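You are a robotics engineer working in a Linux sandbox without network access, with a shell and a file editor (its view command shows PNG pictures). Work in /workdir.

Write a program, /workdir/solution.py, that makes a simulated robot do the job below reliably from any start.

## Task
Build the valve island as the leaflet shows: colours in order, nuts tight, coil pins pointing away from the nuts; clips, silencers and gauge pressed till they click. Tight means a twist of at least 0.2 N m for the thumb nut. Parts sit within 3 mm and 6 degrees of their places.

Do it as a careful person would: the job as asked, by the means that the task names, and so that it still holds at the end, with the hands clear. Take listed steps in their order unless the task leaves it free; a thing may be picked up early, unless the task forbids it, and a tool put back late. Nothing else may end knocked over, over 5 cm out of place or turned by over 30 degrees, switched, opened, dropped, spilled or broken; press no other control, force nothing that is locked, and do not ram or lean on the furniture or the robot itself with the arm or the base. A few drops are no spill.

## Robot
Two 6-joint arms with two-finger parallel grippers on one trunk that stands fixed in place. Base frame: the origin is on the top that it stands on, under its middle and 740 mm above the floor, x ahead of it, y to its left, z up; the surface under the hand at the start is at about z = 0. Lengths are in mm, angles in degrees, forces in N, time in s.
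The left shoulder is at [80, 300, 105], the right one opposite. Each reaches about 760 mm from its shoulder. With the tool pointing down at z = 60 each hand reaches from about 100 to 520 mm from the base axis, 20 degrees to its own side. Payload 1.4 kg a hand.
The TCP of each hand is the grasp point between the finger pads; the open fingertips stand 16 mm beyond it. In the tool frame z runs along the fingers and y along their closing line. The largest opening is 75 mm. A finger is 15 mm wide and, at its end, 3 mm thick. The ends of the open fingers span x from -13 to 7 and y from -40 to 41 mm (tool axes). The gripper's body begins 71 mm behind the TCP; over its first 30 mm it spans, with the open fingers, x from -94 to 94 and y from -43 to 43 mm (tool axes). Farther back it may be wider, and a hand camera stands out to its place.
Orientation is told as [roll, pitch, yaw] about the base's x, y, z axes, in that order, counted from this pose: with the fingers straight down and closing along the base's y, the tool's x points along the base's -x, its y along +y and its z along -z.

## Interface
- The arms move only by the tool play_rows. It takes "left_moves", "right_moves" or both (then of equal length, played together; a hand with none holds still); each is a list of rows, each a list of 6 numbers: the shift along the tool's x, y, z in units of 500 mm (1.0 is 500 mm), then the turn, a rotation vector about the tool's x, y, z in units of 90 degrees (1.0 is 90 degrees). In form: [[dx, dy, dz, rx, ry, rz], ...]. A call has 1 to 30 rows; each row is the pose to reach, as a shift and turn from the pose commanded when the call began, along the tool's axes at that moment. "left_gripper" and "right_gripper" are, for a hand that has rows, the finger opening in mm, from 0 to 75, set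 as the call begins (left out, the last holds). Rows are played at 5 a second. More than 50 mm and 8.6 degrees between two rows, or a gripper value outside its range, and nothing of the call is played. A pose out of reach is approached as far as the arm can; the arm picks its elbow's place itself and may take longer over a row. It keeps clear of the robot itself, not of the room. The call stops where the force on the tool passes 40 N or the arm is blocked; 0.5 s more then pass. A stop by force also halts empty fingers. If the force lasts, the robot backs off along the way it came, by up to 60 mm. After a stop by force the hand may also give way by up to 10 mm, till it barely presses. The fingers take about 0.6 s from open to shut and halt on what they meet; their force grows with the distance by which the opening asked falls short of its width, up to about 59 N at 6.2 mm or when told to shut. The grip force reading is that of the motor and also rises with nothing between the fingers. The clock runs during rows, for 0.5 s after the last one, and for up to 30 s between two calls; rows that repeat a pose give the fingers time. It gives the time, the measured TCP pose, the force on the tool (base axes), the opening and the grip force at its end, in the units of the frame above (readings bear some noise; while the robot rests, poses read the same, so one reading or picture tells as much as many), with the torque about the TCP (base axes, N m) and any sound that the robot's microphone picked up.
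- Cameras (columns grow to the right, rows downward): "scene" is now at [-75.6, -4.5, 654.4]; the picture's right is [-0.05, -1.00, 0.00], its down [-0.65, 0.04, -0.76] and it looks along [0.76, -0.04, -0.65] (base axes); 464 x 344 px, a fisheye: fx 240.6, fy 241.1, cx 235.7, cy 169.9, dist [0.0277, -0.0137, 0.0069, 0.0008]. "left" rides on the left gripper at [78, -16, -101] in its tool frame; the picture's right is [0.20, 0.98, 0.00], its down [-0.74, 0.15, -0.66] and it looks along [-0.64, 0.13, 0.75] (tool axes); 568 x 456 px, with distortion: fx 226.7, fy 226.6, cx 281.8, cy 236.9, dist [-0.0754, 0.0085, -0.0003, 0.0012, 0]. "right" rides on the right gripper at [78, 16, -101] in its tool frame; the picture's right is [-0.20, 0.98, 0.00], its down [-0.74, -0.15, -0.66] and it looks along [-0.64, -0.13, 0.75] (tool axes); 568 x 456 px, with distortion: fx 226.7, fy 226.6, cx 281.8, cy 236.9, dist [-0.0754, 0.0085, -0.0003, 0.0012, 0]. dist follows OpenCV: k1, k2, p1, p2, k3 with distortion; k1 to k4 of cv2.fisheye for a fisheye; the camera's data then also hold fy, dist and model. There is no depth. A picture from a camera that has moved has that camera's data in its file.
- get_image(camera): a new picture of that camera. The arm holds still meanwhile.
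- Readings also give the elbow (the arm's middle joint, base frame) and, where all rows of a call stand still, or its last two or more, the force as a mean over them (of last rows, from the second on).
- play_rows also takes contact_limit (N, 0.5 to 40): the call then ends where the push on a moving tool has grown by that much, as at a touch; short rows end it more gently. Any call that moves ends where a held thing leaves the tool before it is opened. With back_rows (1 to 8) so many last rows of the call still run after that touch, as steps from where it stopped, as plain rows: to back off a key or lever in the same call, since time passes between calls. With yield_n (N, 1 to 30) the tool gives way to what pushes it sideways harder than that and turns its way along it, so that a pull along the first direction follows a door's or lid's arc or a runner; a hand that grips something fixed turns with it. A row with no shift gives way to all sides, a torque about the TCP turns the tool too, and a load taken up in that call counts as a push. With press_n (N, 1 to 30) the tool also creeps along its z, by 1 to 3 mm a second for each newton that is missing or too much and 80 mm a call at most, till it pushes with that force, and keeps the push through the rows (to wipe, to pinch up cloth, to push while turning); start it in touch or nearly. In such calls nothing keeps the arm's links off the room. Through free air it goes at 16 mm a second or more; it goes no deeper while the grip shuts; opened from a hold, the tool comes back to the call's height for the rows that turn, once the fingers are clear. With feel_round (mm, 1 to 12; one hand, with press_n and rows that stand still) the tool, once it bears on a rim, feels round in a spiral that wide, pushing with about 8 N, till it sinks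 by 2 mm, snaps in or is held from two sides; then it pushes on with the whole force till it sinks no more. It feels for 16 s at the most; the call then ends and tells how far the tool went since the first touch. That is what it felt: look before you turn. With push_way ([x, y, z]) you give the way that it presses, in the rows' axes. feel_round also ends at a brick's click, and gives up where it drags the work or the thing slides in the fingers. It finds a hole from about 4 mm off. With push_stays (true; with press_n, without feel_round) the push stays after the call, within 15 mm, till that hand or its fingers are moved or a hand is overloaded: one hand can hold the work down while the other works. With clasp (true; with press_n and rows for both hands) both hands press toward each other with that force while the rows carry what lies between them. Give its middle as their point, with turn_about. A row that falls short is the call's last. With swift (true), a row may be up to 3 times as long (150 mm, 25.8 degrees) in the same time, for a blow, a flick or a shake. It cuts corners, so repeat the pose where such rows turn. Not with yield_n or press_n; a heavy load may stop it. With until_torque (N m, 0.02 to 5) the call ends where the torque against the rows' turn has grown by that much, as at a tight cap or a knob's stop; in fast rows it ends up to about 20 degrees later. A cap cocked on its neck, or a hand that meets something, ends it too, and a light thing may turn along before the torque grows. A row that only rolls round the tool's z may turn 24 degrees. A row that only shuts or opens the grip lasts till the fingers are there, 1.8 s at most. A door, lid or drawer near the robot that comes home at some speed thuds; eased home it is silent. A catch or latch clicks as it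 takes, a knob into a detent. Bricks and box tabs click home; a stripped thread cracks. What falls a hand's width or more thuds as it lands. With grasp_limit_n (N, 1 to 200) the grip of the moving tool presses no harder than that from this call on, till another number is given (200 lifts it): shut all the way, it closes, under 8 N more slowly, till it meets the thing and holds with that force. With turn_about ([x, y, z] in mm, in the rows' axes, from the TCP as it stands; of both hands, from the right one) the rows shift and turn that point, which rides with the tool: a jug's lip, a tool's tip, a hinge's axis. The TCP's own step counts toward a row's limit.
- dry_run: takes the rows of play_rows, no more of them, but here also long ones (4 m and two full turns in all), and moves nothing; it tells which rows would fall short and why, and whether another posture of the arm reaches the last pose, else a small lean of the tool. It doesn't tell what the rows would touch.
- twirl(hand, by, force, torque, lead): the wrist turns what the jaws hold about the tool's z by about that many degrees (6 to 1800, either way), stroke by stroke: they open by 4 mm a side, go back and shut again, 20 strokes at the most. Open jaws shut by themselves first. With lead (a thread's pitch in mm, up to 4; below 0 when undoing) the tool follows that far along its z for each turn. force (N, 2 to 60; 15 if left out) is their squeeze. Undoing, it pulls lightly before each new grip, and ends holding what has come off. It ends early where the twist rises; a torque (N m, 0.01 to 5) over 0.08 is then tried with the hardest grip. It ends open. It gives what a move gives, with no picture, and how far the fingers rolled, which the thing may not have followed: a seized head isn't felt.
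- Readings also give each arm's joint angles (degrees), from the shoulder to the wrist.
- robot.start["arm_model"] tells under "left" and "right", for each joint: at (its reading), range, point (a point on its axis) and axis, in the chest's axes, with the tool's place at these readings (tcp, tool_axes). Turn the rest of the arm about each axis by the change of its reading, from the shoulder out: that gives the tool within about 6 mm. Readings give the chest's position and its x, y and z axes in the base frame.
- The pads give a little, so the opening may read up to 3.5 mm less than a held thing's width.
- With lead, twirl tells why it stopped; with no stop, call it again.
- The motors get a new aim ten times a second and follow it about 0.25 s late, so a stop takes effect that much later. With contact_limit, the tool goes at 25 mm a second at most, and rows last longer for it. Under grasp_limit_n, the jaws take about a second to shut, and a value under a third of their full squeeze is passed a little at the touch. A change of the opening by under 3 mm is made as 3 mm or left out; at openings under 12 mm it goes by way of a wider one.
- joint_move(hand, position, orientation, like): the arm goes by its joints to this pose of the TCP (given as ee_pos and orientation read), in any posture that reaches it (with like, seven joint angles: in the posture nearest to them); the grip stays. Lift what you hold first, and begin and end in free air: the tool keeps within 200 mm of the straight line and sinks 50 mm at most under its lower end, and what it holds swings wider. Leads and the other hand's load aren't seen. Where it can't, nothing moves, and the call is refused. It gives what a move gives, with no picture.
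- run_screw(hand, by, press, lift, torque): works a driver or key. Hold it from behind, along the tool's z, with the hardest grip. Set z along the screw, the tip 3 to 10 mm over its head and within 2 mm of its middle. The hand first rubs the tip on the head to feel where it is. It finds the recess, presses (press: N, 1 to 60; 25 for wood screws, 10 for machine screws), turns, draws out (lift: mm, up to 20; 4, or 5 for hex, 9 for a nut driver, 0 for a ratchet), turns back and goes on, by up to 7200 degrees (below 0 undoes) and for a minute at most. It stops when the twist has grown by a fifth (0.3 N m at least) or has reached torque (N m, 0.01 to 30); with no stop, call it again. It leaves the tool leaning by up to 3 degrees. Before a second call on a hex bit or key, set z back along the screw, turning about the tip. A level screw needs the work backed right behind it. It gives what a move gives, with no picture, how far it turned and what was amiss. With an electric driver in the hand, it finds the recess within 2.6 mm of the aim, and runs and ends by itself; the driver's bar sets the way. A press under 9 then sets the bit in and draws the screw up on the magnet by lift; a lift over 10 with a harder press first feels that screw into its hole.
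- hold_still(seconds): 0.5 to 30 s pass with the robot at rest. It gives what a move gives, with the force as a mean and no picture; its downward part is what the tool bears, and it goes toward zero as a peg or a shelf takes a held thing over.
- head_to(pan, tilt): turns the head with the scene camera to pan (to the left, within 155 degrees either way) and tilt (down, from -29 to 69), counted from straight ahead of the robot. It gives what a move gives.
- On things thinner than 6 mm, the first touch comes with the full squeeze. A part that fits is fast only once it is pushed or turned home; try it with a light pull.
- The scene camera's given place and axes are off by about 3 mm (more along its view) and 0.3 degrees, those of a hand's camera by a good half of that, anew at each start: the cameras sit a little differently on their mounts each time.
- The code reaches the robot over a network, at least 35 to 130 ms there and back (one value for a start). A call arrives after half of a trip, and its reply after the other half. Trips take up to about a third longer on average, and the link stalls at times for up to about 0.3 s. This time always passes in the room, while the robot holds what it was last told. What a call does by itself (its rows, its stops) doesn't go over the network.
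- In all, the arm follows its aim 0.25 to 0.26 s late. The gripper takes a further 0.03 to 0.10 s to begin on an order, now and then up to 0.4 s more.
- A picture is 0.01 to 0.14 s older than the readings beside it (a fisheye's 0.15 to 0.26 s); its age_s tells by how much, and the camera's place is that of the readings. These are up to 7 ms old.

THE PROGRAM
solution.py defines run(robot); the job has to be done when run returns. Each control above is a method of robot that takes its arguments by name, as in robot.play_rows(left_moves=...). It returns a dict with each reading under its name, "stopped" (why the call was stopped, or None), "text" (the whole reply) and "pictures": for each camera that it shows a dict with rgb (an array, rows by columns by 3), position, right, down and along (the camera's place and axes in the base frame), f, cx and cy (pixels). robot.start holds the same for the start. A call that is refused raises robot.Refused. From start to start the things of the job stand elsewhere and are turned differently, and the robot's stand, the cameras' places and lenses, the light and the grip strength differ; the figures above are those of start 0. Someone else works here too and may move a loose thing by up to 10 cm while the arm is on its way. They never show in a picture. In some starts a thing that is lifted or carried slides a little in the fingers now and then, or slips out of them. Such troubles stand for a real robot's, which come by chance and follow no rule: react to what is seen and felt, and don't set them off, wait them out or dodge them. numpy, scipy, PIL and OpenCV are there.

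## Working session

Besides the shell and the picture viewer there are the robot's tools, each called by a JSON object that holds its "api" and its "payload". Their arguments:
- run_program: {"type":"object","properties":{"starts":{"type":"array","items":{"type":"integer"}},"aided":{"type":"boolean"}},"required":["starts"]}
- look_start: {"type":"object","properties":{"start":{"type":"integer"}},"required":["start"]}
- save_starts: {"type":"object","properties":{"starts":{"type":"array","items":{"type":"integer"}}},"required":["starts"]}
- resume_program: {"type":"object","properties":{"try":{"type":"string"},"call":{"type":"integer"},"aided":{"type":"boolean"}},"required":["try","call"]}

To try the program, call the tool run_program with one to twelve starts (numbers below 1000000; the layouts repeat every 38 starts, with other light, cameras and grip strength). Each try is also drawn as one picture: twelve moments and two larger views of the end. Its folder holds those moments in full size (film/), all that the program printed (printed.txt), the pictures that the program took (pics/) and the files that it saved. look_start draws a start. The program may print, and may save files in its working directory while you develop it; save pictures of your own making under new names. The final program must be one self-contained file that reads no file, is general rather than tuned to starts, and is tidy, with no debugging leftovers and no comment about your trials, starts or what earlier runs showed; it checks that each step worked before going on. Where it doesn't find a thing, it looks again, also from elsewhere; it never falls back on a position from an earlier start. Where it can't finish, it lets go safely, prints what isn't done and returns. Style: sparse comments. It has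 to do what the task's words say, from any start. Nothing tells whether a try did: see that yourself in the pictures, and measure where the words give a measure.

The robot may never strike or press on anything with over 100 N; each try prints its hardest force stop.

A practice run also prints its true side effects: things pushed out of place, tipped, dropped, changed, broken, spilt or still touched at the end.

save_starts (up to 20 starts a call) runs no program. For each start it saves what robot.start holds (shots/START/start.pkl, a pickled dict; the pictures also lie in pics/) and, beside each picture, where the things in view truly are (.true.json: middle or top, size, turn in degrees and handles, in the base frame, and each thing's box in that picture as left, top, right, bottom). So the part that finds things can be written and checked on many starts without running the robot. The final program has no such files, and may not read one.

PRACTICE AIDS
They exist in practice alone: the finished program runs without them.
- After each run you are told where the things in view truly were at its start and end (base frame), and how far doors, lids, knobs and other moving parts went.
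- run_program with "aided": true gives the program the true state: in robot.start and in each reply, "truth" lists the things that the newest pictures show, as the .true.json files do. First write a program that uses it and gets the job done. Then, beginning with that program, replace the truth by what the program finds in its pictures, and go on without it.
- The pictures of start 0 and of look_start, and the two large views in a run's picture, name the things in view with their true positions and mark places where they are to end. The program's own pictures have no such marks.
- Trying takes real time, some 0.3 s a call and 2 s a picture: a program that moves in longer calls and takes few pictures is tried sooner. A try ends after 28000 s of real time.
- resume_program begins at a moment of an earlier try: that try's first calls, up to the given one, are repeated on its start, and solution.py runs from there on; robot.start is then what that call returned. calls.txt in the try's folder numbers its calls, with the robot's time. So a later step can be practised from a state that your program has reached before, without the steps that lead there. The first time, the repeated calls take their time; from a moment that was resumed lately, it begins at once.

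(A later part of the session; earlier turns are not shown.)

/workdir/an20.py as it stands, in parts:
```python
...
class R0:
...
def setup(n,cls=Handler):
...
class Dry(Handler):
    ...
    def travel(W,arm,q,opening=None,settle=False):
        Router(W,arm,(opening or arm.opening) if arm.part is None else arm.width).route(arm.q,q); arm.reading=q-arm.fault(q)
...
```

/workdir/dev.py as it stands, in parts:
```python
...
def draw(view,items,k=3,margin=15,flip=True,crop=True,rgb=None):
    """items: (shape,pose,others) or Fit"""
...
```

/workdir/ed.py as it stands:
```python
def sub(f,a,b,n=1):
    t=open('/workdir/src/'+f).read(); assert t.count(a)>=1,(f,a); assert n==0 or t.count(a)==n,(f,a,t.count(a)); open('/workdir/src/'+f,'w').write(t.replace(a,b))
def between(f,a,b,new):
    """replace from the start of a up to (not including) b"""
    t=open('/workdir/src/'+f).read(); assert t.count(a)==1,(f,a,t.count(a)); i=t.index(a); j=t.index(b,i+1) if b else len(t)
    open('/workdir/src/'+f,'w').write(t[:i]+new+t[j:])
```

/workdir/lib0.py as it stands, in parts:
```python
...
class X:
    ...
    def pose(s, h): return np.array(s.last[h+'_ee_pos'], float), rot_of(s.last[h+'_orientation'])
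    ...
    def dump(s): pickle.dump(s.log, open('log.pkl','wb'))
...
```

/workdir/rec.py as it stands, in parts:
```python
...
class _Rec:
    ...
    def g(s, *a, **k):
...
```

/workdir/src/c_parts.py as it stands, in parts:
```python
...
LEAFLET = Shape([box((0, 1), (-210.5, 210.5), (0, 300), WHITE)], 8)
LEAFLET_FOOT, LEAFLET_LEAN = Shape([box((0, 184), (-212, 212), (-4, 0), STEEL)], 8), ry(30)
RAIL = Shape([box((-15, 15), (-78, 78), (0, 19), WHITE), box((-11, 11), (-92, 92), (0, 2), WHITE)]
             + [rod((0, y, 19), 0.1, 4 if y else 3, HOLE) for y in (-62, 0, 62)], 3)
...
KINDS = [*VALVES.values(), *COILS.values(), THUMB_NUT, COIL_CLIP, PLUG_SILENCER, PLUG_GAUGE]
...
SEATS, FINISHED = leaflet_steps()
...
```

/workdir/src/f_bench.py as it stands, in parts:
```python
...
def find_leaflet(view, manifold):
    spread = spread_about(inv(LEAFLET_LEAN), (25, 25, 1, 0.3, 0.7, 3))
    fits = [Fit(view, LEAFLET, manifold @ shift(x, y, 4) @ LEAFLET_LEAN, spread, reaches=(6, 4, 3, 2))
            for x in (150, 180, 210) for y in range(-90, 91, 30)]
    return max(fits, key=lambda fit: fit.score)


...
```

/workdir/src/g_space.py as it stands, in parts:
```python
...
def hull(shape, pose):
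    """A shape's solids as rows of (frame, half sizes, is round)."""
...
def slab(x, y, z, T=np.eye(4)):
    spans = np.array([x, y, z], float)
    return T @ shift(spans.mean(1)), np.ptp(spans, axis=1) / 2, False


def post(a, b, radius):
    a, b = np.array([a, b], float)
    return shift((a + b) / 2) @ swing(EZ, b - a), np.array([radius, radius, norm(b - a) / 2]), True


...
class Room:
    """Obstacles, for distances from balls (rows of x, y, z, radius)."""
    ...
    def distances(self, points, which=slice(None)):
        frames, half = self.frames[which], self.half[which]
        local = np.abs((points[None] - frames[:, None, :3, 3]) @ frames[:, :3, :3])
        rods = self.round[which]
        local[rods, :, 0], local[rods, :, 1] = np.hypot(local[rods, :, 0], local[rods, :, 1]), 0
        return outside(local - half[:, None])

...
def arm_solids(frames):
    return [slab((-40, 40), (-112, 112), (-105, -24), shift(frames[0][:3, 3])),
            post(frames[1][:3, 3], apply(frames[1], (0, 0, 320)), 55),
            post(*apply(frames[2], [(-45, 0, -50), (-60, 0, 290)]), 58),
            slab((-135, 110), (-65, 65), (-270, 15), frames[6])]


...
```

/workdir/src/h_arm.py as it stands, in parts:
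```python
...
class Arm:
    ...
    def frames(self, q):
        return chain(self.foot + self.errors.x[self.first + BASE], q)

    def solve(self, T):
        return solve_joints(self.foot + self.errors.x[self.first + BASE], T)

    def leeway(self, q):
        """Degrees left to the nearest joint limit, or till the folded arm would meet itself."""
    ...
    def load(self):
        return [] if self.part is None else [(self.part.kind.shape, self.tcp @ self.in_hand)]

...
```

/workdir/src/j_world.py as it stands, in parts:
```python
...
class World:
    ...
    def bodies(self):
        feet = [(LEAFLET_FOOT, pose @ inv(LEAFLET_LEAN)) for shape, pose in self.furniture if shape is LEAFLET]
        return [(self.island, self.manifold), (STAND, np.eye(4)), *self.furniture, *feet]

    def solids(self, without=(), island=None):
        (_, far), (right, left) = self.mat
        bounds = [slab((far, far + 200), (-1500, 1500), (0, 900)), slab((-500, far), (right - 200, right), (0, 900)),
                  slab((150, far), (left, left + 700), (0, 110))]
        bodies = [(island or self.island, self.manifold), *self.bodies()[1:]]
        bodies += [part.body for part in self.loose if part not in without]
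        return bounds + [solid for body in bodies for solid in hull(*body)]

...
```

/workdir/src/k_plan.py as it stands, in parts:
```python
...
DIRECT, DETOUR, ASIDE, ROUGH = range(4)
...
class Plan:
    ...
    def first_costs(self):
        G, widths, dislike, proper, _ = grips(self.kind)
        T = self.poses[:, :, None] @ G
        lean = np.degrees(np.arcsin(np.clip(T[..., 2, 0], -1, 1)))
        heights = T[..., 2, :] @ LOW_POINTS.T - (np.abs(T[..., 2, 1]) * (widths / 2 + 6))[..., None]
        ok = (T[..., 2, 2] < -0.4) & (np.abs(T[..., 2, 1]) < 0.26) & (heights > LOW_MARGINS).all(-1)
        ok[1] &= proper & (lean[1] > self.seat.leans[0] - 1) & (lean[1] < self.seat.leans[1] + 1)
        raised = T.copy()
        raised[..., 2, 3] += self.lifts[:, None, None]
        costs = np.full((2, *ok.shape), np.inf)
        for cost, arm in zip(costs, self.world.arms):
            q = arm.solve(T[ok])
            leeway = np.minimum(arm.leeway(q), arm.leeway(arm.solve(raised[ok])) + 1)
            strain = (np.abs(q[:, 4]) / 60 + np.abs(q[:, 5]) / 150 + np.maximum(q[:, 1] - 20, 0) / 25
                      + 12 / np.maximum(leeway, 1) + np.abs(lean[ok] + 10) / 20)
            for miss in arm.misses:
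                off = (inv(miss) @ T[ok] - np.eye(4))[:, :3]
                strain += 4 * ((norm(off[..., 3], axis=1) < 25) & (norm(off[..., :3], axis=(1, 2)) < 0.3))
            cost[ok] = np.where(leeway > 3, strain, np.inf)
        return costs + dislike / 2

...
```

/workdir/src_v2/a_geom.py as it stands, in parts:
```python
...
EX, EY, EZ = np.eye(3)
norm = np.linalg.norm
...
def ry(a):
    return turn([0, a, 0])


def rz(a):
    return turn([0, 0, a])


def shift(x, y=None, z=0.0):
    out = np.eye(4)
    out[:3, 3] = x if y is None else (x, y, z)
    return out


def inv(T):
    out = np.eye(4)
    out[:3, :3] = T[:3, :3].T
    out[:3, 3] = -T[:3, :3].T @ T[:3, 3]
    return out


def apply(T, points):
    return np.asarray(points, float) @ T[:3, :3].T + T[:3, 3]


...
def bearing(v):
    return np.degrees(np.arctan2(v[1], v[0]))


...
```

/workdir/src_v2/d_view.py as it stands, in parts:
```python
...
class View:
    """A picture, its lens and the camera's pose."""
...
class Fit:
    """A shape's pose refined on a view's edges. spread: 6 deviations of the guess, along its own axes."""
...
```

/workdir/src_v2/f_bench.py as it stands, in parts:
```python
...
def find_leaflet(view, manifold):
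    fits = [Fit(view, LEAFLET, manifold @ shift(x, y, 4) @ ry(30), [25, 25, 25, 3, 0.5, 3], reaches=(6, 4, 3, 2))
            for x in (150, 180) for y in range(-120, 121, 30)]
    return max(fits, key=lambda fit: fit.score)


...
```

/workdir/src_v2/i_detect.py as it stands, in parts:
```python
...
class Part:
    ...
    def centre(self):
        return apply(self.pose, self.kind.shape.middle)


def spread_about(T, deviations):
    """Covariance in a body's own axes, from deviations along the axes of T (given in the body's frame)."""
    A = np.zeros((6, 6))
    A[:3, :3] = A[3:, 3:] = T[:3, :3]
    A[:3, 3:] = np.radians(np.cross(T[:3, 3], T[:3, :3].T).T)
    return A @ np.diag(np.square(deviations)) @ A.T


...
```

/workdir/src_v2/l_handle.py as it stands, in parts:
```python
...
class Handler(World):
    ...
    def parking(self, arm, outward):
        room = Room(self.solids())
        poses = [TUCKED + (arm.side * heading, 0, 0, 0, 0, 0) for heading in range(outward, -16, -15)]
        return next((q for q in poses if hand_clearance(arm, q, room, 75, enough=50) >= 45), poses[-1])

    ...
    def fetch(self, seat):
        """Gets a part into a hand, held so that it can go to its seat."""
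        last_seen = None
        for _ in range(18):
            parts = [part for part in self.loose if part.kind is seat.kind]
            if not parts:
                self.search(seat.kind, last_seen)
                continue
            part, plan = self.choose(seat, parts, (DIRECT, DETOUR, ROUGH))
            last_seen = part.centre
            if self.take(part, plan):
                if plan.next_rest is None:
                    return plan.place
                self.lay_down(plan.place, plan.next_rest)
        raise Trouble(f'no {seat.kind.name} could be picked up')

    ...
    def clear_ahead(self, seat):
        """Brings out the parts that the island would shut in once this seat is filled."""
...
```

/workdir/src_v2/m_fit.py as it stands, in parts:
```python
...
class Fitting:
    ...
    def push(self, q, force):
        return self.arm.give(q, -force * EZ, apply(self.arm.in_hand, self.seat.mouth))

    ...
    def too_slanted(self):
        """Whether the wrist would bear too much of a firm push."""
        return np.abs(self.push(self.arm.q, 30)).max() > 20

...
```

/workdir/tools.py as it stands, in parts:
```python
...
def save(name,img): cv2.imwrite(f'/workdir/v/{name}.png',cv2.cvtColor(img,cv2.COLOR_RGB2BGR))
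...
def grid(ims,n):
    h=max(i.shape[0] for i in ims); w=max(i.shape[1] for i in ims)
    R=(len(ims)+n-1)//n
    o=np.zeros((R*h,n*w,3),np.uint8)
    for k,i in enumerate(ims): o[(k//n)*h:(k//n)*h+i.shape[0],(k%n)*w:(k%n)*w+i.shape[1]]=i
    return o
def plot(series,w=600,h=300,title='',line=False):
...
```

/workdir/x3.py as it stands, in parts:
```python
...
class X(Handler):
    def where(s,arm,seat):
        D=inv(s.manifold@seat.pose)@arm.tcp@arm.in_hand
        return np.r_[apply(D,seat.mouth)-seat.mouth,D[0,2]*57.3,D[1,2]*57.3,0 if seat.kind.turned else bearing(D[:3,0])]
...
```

```bash
cd /workdir && cat > /tmp/e4.py <<'E'
from ed import *
sub('g_space.py','''    return [slab((-40, 40), (-112, 112), (-105, -24), shift(frames[0][:3, 3])),
''','''    foot = frames[0][:3, 3]
    return [slab((-46, 46), (-118, 118), (-105, -18), shift(foot)), post(foot - 50 * EZ, foot + 50 * EZ, 72),
''')
sub('j_world.py','''slab((150, far), (left, left + 700), (0, 110))]''','''slab((150, far), (left, left + 700), (0, 110)), post((0, 0, 0), (-25, 0, 330), 54)]''')
sub('k_plan.py','''            cost[ok] = np.where(leeway > 3, strain, np.inf)''','''            cost[ok] = np.where(leeway > 3 - 1.7 * ((np.nonzero(ok)[0] == 0) & (self.way == ROUGH)), strain, np.inf)''')
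sub('m_fit.py','''        return np.abs(self.push(self.arm.q, 30)).max() > 20''','''        push = self.push(self.arm.q, 30)
        return np.abs(push).max() > 20 or self.arm.leeway(self.arm.q + push) < -1''')
E
PYTHONPATH=. python /tmp/e4.py; cat > an53.py <<'E'
from an20 import *
out=[];D={}
for n in range(38):
    W=setup(n,Dry); D[n]=(W.origin,W.furniture[0][1],[(KINDS.index(p.kind),p.rest,p.pose,p.quality) for p in W.loose])
    B=W.bodies(); rooms=[Room(hull(*b)) for b in (B[0],B[1],B[3],B[4])]
    for p in W.loose:
        if p.quality<1: continue
        pts=apply(p.pose,p.kind.shape.rims[::2,0])*(1,1,0)+2*EZ
        oth=Room([s for o in W.loose if o is not p and o.quality==1 for s in hull(*o.body)])
        out.append([n,KINDS.index(p.kind),*p.centre[:2],p.centre[1]-W.origin[1,3]]+[r.distances(pts).min() for r in rooms+[oth]])
pickle.dump(D,open('lay.pkl','wb'))
A=np.array(out); print('x',np.percentile(A[:,2],[0,1,99,100]),'dy',np.percentile(A[:,4],[0,1,99,100]))
for j,nm in enumerate('manifold stand rail leaflet other'.split()): print(nm,np.sort(A[:,5+j])[[0,1,2,4,8,16,32]].round())
print([ (inv(D[n][0])@D[n][1])[:2,3].round().astype(int).tolist() for n in range(38)])
save('a',plot([(-A[A[:,1]==k,4],A[A[:,1]==k,2]) for k in range(9) if (A[:,1]==k).any()],900,600))
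E
python an53.py
```

```text
x [  2.96  69.24 623.   645.  ] dy [-507.64 -453.39  465.96  502.82]
manifold [12. 13. 13. 16. 22. 25. 29.]
stand [ 4.  5.  5.  6. 13. 23. 34.]
rail [-0. 10. 11. 14. 28. 35. 45.]
leaflet [15. 16. 19. 21. 22. 30. 36.]
other [18. 19. 19. 21. 22. 23. 26.]
[[159, -3], [177, -33], [174, -6], [183, 0], [183, 0], [183, 0], [184, 0], [183, 0], [164, 2], [184, 0], [181, 29], [183, -2], [182, 0], [184, 0], [180, -53], [183, 1], [167, 59], [185, 0], [185, 1], [181, -91], [175, -18], [185, -1], [182, -25], [173, -17], [178, -52], [185, 0], [176, -22], [176, -27], [168, 1], [185, 0], [184, 1], [168, 1], [167, -4], [178, -5], [184, 0], [184, 0], [177, 15], [173, 8]]
```

View /workdir/v/a.png

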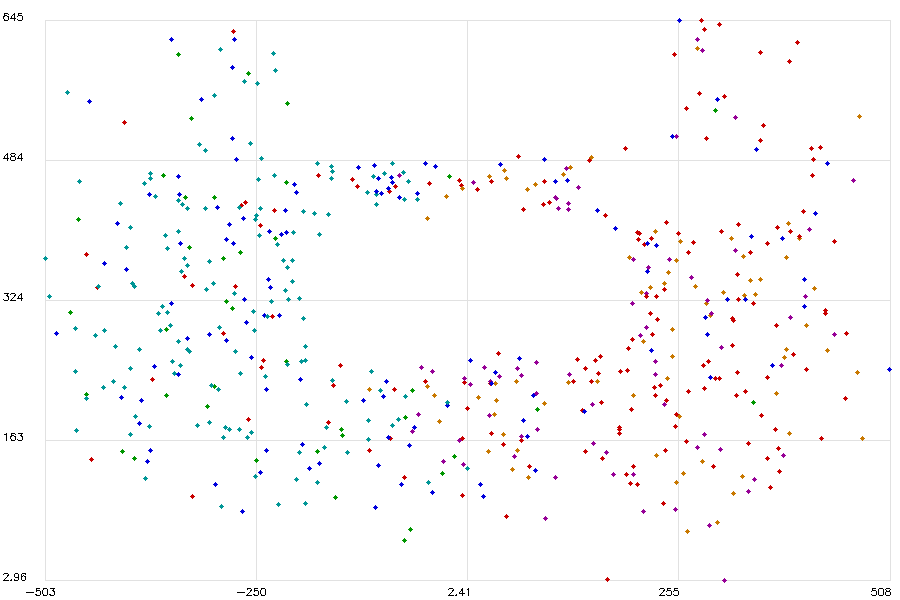

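```bash
cd /workdir && cat > an54.py <<'E'
from an20 import *
D=pickle.load(open('lay.pkl','rb')); ims=[]
for n in (1,14,19,16,10,0):
    v=View(load(n)['pictures']['scene']); M=D[n][0]
    f=Fit(v,LEAFLET,M@shift(184,0,4)@ry(30),spread_about(inv(LEAFLET_LEAN),(25,25,1,.3,.7,3)),reaches=(6,4,3,2)); g=find_leaflet(v,M); print(n,f.score,(inv(M)@f.pose)[:2,3],g.score)
    ims.append(draw(v,[g],2,crop=False)[:420,100:830])
save('a',grid(ims,2))
E
python an54.py
```

```text
1 0.4313744812347745 [176.48   8.12] 0.968653258510743
14 0.5485045026866093 [178.73  13.74] 0.9692630794259084
19 0.4905312444027179 [179.55  -1.71] 0.928739603082037
16 0.49573002017203727 [164.67 -10.78] 0.8003452602207193
10 0.5792570265482078 [181.42  10.58] 0.8914313888845564
0 0.9429154914418945 [159.27  -2.86] 0.9432098263923853
```

View /workdir/v/a.png

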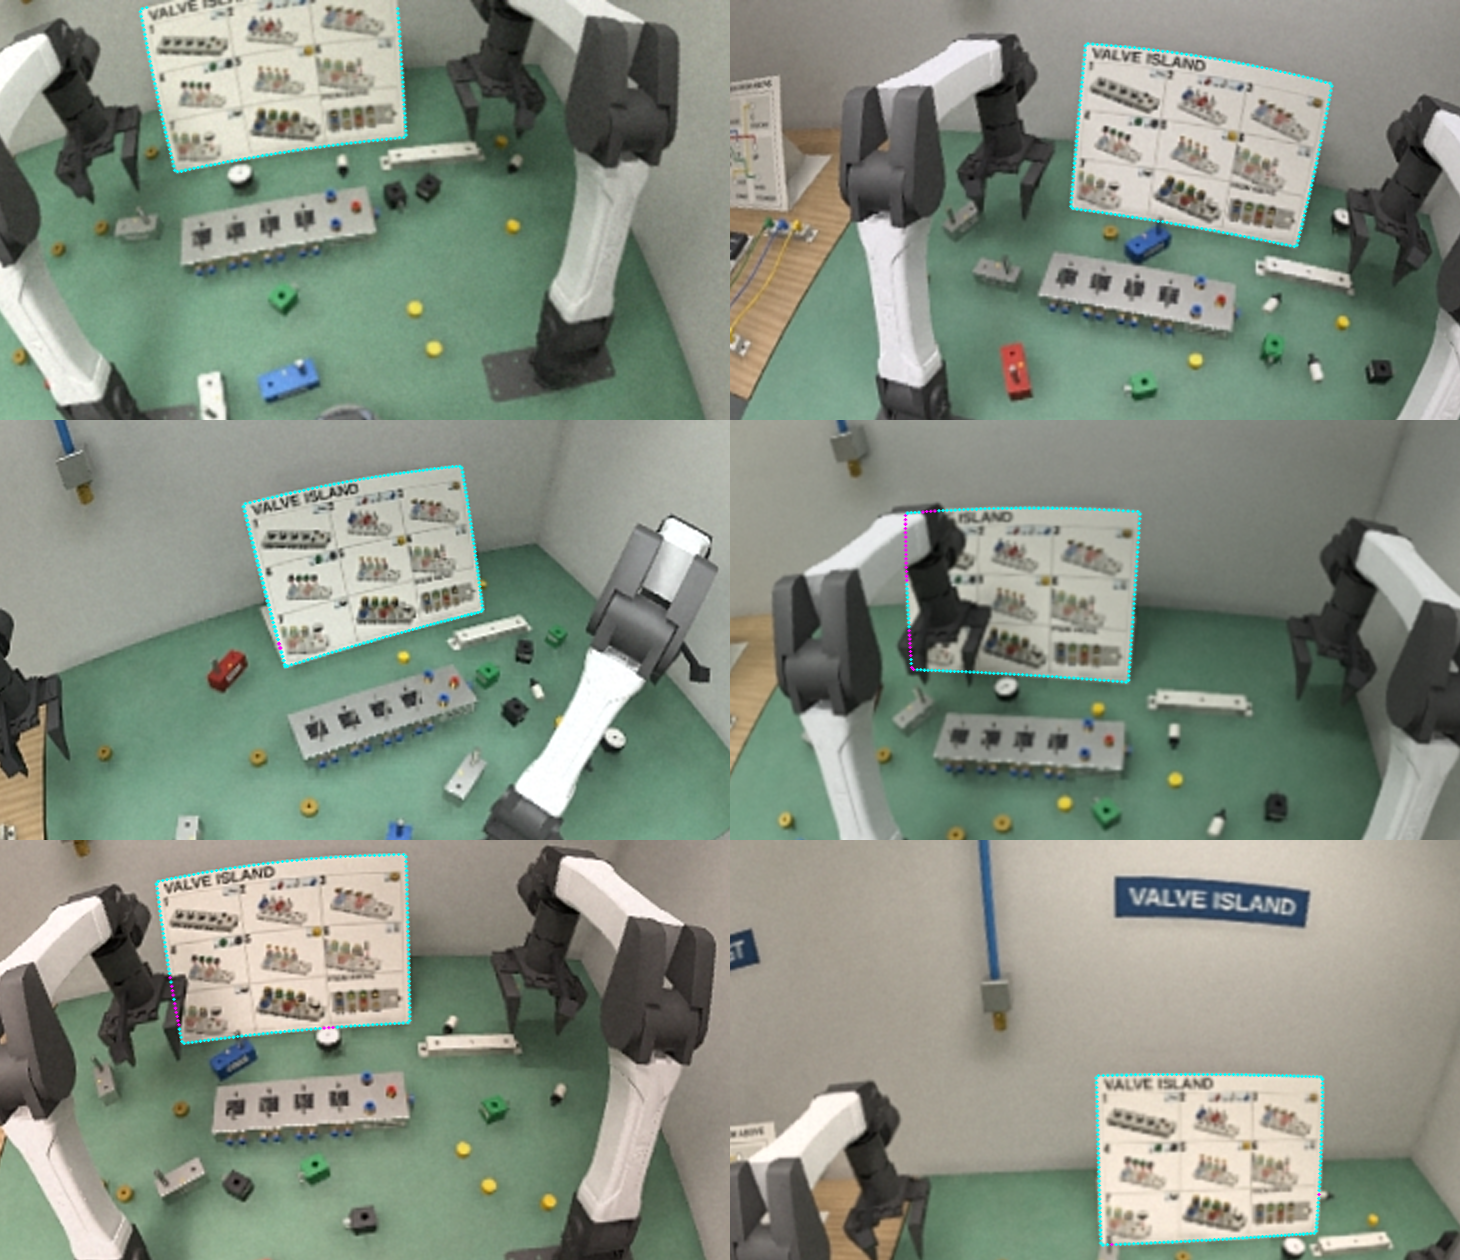

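```bash
cd /workdir && PYTHONPATH=. python - <<'E'
from ed import *
sub('f_bench.py','for x in (150, 180, 210) for y in range(-90, 91, 30)]','for x in (150, 180) for y in range(-120, 121, 30)]')
E
cat > an55.py <<'E'
"""synthetic hard places"""
from an20 import *
D=pickle.load(open('lay.pkl','rb'))
def bare(n):
    W=Dry(R0(n)); M=W.origin=D[n][0]; W.furniture=[(LEAFLET,D[n][1]),(RAIL,M@shift(114,-280))]; W.unseen*=0
    W.mat=np.array([[-40,M[0,3]+390],[M[1,3]-598,M[1,3]+598]])
    for a in W.arms: a.park=W.parking(a,45); a.reading=a.park.copy()
    return W
def sample_case(seed):
    rng=np.random.default_rng(seed); n=int(rng.integers(38)); W=bare(n); si=int(rng.choice([3,3,7,11,11,15,16,17,17,18,18])); kind=SEATS[si].kind
    B=W.bodies(); rooms=[Room(hull(*b)) for b in (B[0],B[1],B[3],B[4])]; mode=rng.integers(3)
    while 1:
        x,y=rng.uniform(0,645),W.origin[1,3]+rng.uniform(-490,490); rest=int(rng.integers(kind.usual))
        if x<60 and rng.random()<.8: continue
        p=Part(kind,rest,shift(x,y)@rz(rng.uniform(0,360))@kind.rests[rest]); pts=apply(p.pose,kind.shape.rims[::2,0])*(1,1,0)+2*EZ
        d=np.array([r.distances(pts).min() for r in rooms]); r=min(norm([x-60,y-300]),norm([x-60,y+300]))
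        if (d>(14,5,12,17)).all() and r<630 and norm([x,y])>130 and (r<150,r>500,d[[0,2,3]].min()<45)[mode]: return W,n,si,p,d,r
def trial(seed):
    W,n,si,p,d,r=sample_case(seed); seat=SEATS[si]; W.loose=[p]; c=p.centre; yaw=bearing(p.pose[:3,2 if abs(p.pose[2,2])<.9 else 0]); t0=time.time(); ok=True
    try:
        W.clear_ahead(SEATS[0]); W.s+='|'; W.island=seat.island
        st=W.fetch(seat); W.travel(st.arm,st.arm.solve(shift(0,0,seat.travel+8)@st.tool))
    except (Trouble,Unfinished) as e: W.s+=' !'+str(e); ok=False
    print('ok ' if ok else 'BAD',seed,'n',n,'M',W.origin[:2,3].round(),si,p.kind.name,'r%d'%p.rest,c[:2].round(),'yaw %.0f'%yaw,'d',d.round(),'r %.0f'%r,W.s,'%.0fs'%(time.time()-t0),flush=True)
if __name__=='__main__':
    a=sys.argv[1:]
    for seed in (range(int(a[1]),int(a[2])) if a[0]=='r' else map(int,a)): trial(seed)
E
export OMP_NUM_THREADS=1; (timeout 500 python an55.py r 0 1000 > /tmp/s0 2>&1 &) ; (timeout 500 python an55.py r 1000 2000 > /tmp/s1 2>&1 &) ; 
for s in 1 4 5 6 7; do echo "== $s"; grep -E "tight|pressed" runs/013_start$s/trace.txt | cut -c1-150 | sed 's/^[0-9]* #[0-9]* *//' ; done
```

```text
== 1
tight True 0.12 [25, 35, 38, 40, 38, 36, 43, 46, 45] by 10.1
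tight False 0.12 [25, 31, 35, 33, 31, 37, 41, 39, 45, 43, 41, 42, 39, 40, 32] by 18.9
tight True 0.12 [26, 34, 37, 34, 32, 38, 35, 36, 42, 47, 47] by 13.0
tight False 0.11 [22, 29, 31, 31, 31, 37, 32, 27, 33, 31, 31, 34, 38, 40, 39] by 18.8
tight True 0.11 [29, 38, 35, 32, 28, 29, 30, 32, 30, 36, 35, 38, 42, 46, 52] by 16.7
tight False 0.11 [26, 36, 40, 37, 37, 35, 32, 31, 30, 30, 32, 32, 38, 41, 38] by 18.1
tight True 0.11 [29, 41, 45, 51] by 2.7
pressed True [0.8 -0.5 -1.6] [5, 11, 17, -4]
pressed True [1.4 0.1 -1.4] [2, 12, 17, -3]
pressed True [1.5 2.0 -1.5] [6, 12, 17, -3]
pressed True [2.1 -0.2 -1.6] [4, 12, 16, -6]
pressed True [0.5 0.6 0.3] [6, 12, 19, 23, 0]
pressed True [2.2 1.8 -1.7] [4, 12, 18, 23, 0]
pressed True [-0.2 -1.0 -0.6] [1, 10, 20, -1]
== 4
tight True 0.12 [21, 24, 28, 31, 31, 35, 33, 35, 40, 43, 47, 44, 45, 47] by 16.0
tight True 0.12 [25, 30, 30, 38, 34, 36, 40, 44, 47] by 10.6
tight True 0.12 [30, 36, 33, 35, 39, 37, 41, 42, 48, 49] by 11.2
tight True 0.12 [22, 31, 30, 27, 30, 28, 36, 38, 41, 42, 44, 49] by 14.3
pressed True [1.7 0.4 -0.9] [4, 11, 16, -1]
pressed True [1.1 0.8 -0.3] [4, 11, 17, -1]
pressed True [1.2 -0.2 -1.2] [5, 12, 17, -1]
pressed True [1.5 -0.0 -1.4] [3, 9, 16, -3]
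pressed True [1.9 -3.1 -2.7] [3, 11, 17, 22, 26, 0]
pressed True [0.3 -1.2 -0.0] [4, 12, 18, 23, 0]
pressed True [1.2 -1.3 -0.4] [4, 12, 18, -1]
== 5
tight True 0.14 [33, 36, 42, 47, 49] by 4.7
tight True 0.13 [24, 27, 34, 32, 32, 33, 33, 41, 39, 42, 42, 45, 47, 49] by 16.1
tight False 0.11 [21, 24, 25, 26, 26, 25, 25, 30, 30, 32, 30, 39, 35, 38, 39] by 18.5
tight True 0.11 [26, 32, 38, 39, 44, 51] by 6.0
tight True 0.11 [28, 25, 25, 22, 30, 30, 33, 33, 35, 37, 42, 38, 41, 43, 46] by 18.2
pressed True [0.5 2.2 -1.3] [3, 12, 17, 0]
pressed True [0.9 1.6 -1.7] [2, 12, 16, -3]
pressed True [0.1 0.2 -1.5] [6, 10, 19, -4]
pressed True [1.4 0.2 -1.3] [4, 10, 15, 0]
pressed True [0.8 2.5 -3.2] [1, 11, 16, 22, -4]
pressed True [0.3 -0.0 0.0] [3, 12, 16, 23, 0]
pressed True [2.7 -0.7 -1.2] [1, 11, 18, -3]
== 6
tight True 0.14 [29, 34, 36, 39, 41, 44, 47, 48] by 8.9
tight True 0.13 [28, 38, 36, 40, 42, 42, 45, 49] by 8.7
tight True 0.13 [26, 33, 40, 41, 45, 46, 45, 47, 48] by 9.2
tight True 0.13 [29, 44, 47, 53] by 3.2
pressed True [0.7 0.9 -1.2] [5, 12, 14, -2]
pressed True [1.7 -0.5 -0.9] [2, 11, 15, -3]
pressed True [1.3 0.0 -2.0] [3, 8, 16, -2]
pressed True [1.7 0.6 -1.4] [4, 12, 16, -3]
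pressed True [0.6 1.1 -1.5] [4, 11, 18, 22, 24, -1]
pressed True [0.5 -1.2 0.3] [3, 10, 17, 22, 25, 0]
pressed True [0.3 -1.5 -0.5] [0, 10, 17, -1]
== 7
tight True 0.14 [25, 33, 34, 40, 40, 41, 44, 47, 44, 48, 49] by 12.5
tight True 0.13 [28, 29, 32, 34, 32, 35, 35, 41, 43, 39, 46, 44, 44, 39, 40] by 18.4
tight False 0.10 [11, 14, 12, 8] by 5.5
tight False 0.10 [10, 8, 12, 10] by 5.3
tight True 0.10 [28, 33, 35, 38, 43, 45] by 6.2
tight True 0.10 [25, 31, 34, 36, 34, 35, 38, 45, 39, 47, 48] by 12.5
pressed True [1.8 0.5 -0.5] [8, 12, 15, 8]
pressed True [1.0 1.2 -1.0] [2, 13, 14, -6]
pressed True [2.2 -0.2 -1.9] [6, 13, 17, -4]
pressed True [0.5 1.3 -1.6] [2, 11, 17, -5]
pressed True [1.8 1.6 -2.5] [2, 12, 16, 22, -4]
pressed True [1.3 -0.1 0.5] [4, 11, 18, 23, 1]
pressed True [-0.3 1.2 -0.3] [2, 10, 19, -2]
```

```bash
cd /workdir && awk '$1>=755 && $1<=880' runs/013_start5/trace.txt | cut -c1-170; echo; awk '$1>=1795 && $1<=1910' runs/013_start4/trace.txt | cut -c1-150; echo;  awk '$1>=2040 && $1<=2200' runs/013_start4/trace.txt | cut -c1-150; echo; awk '$1>=720 && $1<=900' runs/013_start7/trace.txt | cut -c1-330
```

```text
758 #385  inspect left thumb nut [440.0 71.5] ['thumb nut r0 0.83', 'thumb nut r0 0.89']
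768 #389  grasp ok left lean 0 w 24.8 26 48  fit 0.83 [2.6 1.8 -1.1] off [-0.1 0.0 -2.6]
769 #390  enter left lean 0 42
772 #391   > stopped in row 5 (left hand): the held thing left the tool; the commanded pose i
772 #391 TROUBLE stopped in row 5 (left hand): the held thing left the tool;  heed<play<follow<travel<enter
772 #391  +recover 
773 #393  jump left
784 #396  +relocate 
787 #399  +look_on thumb nut
791 #400  jump right
794 #402  on 0.85 None
797 #404  on 0.82 None
809 #408  grasp ok left lean 0 w 24.7 26 48  fit 0.74 [2.1 3.2 -1.7] off [0.5 0.0 -0.8]
810 #409  enter left lean 0 42
810 #409 TROUBLE no free way for the left arm route<travel<enter
810 #409  +recover 
815 #411  +put_away left
832 #418  laid [125.1 74.5] 0
842 #420  +relocate 
845 #423  +look_on thumb nut
851 #425  on 0.85 None
855 #427  on 0.83 None
858 #430  inspect right thumb nut [125.1 74.5] ['thumb nut r0 0.90']
872 #434  grasp ok right lean 0 w 24.7 26 48  fit 0.85 [-2.1 2.1 0.9] off [0.0 0.0 -0.3]
873 #435  enter right lean 0 42

1797 #1243   m 0.70 0.72 [-2.9 -4.4 29.5] was [-1.9 -1.3 28.8] slid [-1.7 1.3 0.3]
1804 #1245   m 0.69 0.73 [-0.7 0.5 16.7] was [-0.5 -0.6 16.3] slid [-0.1 -0.1 1.6]
1811 #1248   feel 3 [2.3 3.3 10.6]
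1816 #1249   felt [1.5 -0.3 11.8]
1816 #1250   m 0.69 0.72 [0.5 -0.3 13.2] was [1.5 -0.3 11.8] slid [0.0 0.1 -1.3]
1820 #1252   m 0.69 0.75 [0.3 -0.4 20.7] was [0.8 -0.0 22.2] slid [0.1 -0.3 0.2]
1824 #1254   m 0.70 0.71 [-3.5 -2.8 13.3] was [-1.3 -1.9 13.3] slid [0.0 0.3 -2.4]
1831 #1258   m 0.65 0.71 [2.5 2.3 9.5] was [2.0 1.6 8.4] slid [-0.2 0.1 1.7]
1839 #1262  on 0.67 [0.4 0.4 1.4 0.0 0.3 0.0]
1839 #1262  +take_again silencer
1861 #1269  grasp ok left lean -10 w 15.5 17.6 39.6  fit 0.78 [0.6 -0.5 -3.6] off [0.1 -0.0 0.4]
1861 #1270   m 0.77 0.87 [2.3 -3.3 -1.2] was [0.7 -1.1 -2.3] slid [1.1 0.4 2.2]
1872 #1275   > heard: snap
1873 #1276   pressed True [1.9 -3.1 -2.7] [3, 11, 17, 22, 26, 0]
1876 #1279  on 0.75 [-0.3 0.4 3.8 -1.4 -1.7 -0.0]
1876 #1279  +look_on silencer
1879 #1281  on 0.83 [0.4 -0.2 0.8 -0.7 -0.1 0.0]
1879 #1281 DONE silencer in port 1 cpu 310
1879 #1281 == 17 silencer in port 2
1889 #1287  inspect right silencer [403.9 -32.1] ['silencer r0 0.58']
1900 #1292  grasp FAIL right lean -10 w 40.0 17.6 39.6  fit 0.61 [2.2 -3.4 2.3] off 
1910 #1299  inspect left silencer [398.1 -35.2] ['silencer r0 0.72']

2051 #1392  grasp ok right lean -20 w 40.7 42 64  fit 0.87 [-0.3 -1.3 -1.4] off [1.0 -0.0 -0.2]
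2052 #1393  enter right lean -20 58
2058 #1395   m 0.75 0.78 [-2.2 -0.7 26.9] was [-1.9 -1.8 26.1] slid [0.4 -0.5 -0.1]
2062 #1397   m 0.74 0.76 [-1.7 -0.6 12.8] was [-0.5 -0.8 12.2] slid [0.0 -0.1 -0.2]
2070 #1400   feel 3 [0.7 -0.1 11.1]
2075 #1401   felt [1.0 -3.9 10.7]
2075 #1402   m 0.73 0.75 [-0.2 -3.6 11.6] was [1.0 -3.9 10.7] slid [-0.1 0.1 -0.2]
2077 #1404   m 0.78 0.72 [-1.3 -5.0 23.4] was [-1.2 -5.1 23.2] slid [0.2 -0.2 0.3]
2081 #1406   m 0.75 0.76 [-0.7 -2.6 15.6] was [0.1 -1.8 15.2] slid [-0.1 0.2 -0.2]
2088 #1409   feel 3 [0.3 0.1 11.3]
2093 #1410   felt [1.4 -3.8 11.0]
2093 #1411   m 0.74 0.76 [0.1 -3.3 11.6] was [1.4 -3.8 11.0] slid [-0.1 0.1 -0.1]
2095 #1413   m 0.75 0.74 [-0.4 -4.0 25.9] was [-0.6 -3.0 25.8] slid [0.0 0.0 0.3]
2100 #1415   m 0.75 0.76 [-2.1 -0.8 14.7] was [-1.1 -0.5 14.9] slid [0.2 -0.3 0.0]
2104 #1417   feel 3 [0.2 -0.8 11.4]
2109 #1418   felt [0.9 -3.7 10.9]
2109 #1419   m 0.74 0.74 [-0.5 -3.8 11.6] was [0.9 -3.7 10.9] slid [-0.2 0.2 -0.3]
2112 #1421   m 0.76 0.74 [-0.9 -4.8 25.0] was [-0.7 -3.8 24.7] slid [-0.1 0.1 -0.1]
2115 #1423   m 0.75 0.74 [-2.3 -0.5 15.3] was [-0.9 -1.1 15.4] slid [0.2 -0.2 0.4]
2120 #1425   feel 3 [-0.1 0.2 11.3]
2125 #1426   felt [1.2 -5.3 10.6]
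2125 #1427   m 0.73 0.76 [0.5 -5.5 11.7] was [1.2 -5.3 10.6] slid [-0.1 0.1 -0.3]
2127 #1428 TROUBLE the gauge in port 3 does not go in enter
2127 #1428  +recover 
2130 #1430  +put_away right
2143 #1436  laid [303.3 -122.9] 0
2145 #1437  +relocate 
2148 #1440  +look_on gauge
2158 #1442  on 0.80 None
2162 #1444  on 0.79 None
2168 #1450  inspect left gauge [303.4 -122.9] ['gauge r0 0.73']
2179 #1455  grasp ok left lean -20 w 40.7 42 64  fit 0.88 [-1.0 -0.5 0.3] off [-0.4 0.0 -2.1]
2181 #1456  enter left lean -20 58
2185 #1458   m 0.75 0.86 [-0.6 0.4 29.1] was [-1.2 -0.3 29.1] slid [-0.0 0.4 -0.4]
2192 #1460   m 0.72 0.85 [-0.0 0.6 16.3] was [-0.2 0.7 16.2] slid [0.1 -0.1 0.1]
2197 #1462   m 0.67 0.88 [0.6 -1.2 4.9] was [-0.3 -2.3 4.1] slid [-0.1 0.1 -0.1]

750 #417   rolls 1/2 1/1:17 1/2 2/2:13 1/3 2/4:16 1/4 2/-2:12 1/4 2/1:11 1/5 2/2:13 1/4 2/3:9 1/1 1/1:13 1/2 0/2:13 1/2 1/1:15 1/1:13 1/1:29
750 #417   tight True 0.13 [28, 29, 32, 34, 32, 35, 35, 41, 43, 39, 46, 44, 44, 39, 40] by 18.4
752 #420  on 0.81 [0.3 -0.0 -0.3 -0.0 -0.0 0.0]
752 #420 DONE thumb nut on station 2 cpu 134
752 #420 == 6 thumb nut on station 3
756 #422  inspect left thumb nut [321.5 157.8] ['thumb nut r0 0.94']
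768 #427  grasp ok left lean 0 w 24.6 26 48  fit 0.84 [-1.0 0.9 -0.6] off [0.6 -0.0 1.8]
769 #428  enter left lean 0 42
778 #431   m 0.76 0.76 [-1.0 0.3 29.6] was [-0.8 0.0 30.4] slid [-0.5 0.4 -3.3]
782 #433   m 0.74 0.79 [1.8 0.7 20.4] was [0.2 0.3 20.4] slid [0.0 0.0 -0.5]
789 #437   m 0.72 0.86 [0.4 -0.0 6.0] was [-0.4 -0.2 7.1] slid [0.4 0.0 -2.9]
789 #437   sweep [-169.1 -93.1] -165.1
803 #442 TROUBLE the thumb nut on station 3 is not in the fingers turn
806 #444  +recover 
813 #445  +relocate 
815 #448  +look_on thumb nut
822 #450  on 0.81 [0.7 0.3 5.2 -0.2 0.6 0.0]
822 #450  +take_again thumb nut
836 #456  grasp ok right lean 0 w 24.8 26 48  fit 0.86 [-0.6 -0.2 -0.2] off [0.4 0.0 -0.9]
836 #457   m 0.79 0.86 [0.5 -0.3 5.7] was [1.1 -0.5 4.6] slid [-0.3 1.0 -3.6]
836 #457   sweep [-73.8 162.2] 150.2
```

```bash
sleep 420; cd /workdir; cat /tmp/s0 /tmp/s1 | grep -c "^ok"; cat /tmp/s0 /tmp/s1 | grep -v "^ok" | sed 's/could be picked up//' | cut -c1-170
```

```text
455
BAD 39 n 37 M [ 348. -143.] 15 clip r0 [   5. -342.] yaw 33 d [292.   7. 431. 509.] r 70 | !no clip  9s
BAD 46 n 19 M [ 354. -232.] 18 gauge r1 [ 130. -329.] yaw -20 d [143.  10. 317. 377.] r 76 | !no gauge  7s
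BAD 129 n 21 M [ 351. -136.] 11 black coil r0 [ 127. -320.] yaw -132 d [158.  10. 301. 385.] r 70 | !no black coil  7s
BAD 166 n 35 M [345. -33.] 17 silencer r0 [130. 326.] yaw 130 d [247.  10. 609. 403.] r 75 | !no silencer  10s
BAD 178 n 21 M [ 351. -136.] 17 silencer r0 [ 143. -327.] yaw 163 d [148.  20. 285. 371.] r 87 | !no silencer  7s
BAD 225 n 32 M [ 351. -240.] 16 silencer r0 [ 644. -505.] yaw -124 d [262. 539. 142.  25.] r 619 | !no silencer  6s
BAD 247 n 11 M [ 348. -244.] 17 silencer r0 [ 130. -365.] yaw 31 d [148.   9. 305. 377.] r 95 | !no silencer  6s
BAD 1018 n 33 M [ 350. -140.] 16 silencer r0 [ 133. -337.] yaw 41 d [155.  15. 294. 373.] r 82 | !no silencer  9s
BAD 1051 n 3 M [348. -38.] 17 silencer r0 [ 126. -343.] yaw -102 d [215.  14. 310. 402.] r 79 | !no silencer  8s
BAD 1056 n 25 M [352. -92.] 18 gauge r1 [ 134. -338.] yaw 31 d [177.  15. 287. 376.] r 83 | !no gauge  7s
BAD 1119 n 32 M [ 351. -240.] 17 silencer r0 [ 130. -303.] yaw 137 d [146.   7. 325. 366.] r 70 | !no silencer  10s
BAD 1127 n 4 M [352. 160.] 18 gauge r1 [ 155. -286.] yaw -150 d [313.  28. 288. 425.] r 96 | !no gauge  9s
BAD 1143 n 11 M [ 348. -244.] 18 gauge r1 [613.   2.] yaw 37 d [218. 530. 437.  21.] r 628 | !no gauge  8s
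BAD 1144 n 17 M [347.  59.] 17 silencer r0 [ 64. 169.] yaw -170 d [204.  18. 469. 444.] r 131 | !no silencer  50s
BAD 1176 n 17 M [347.  59.] 17 silencer r0 [ 130. -339.] yaw 134 d [290.   9. 300. 430.] r 80 | !no silencer  7s
```

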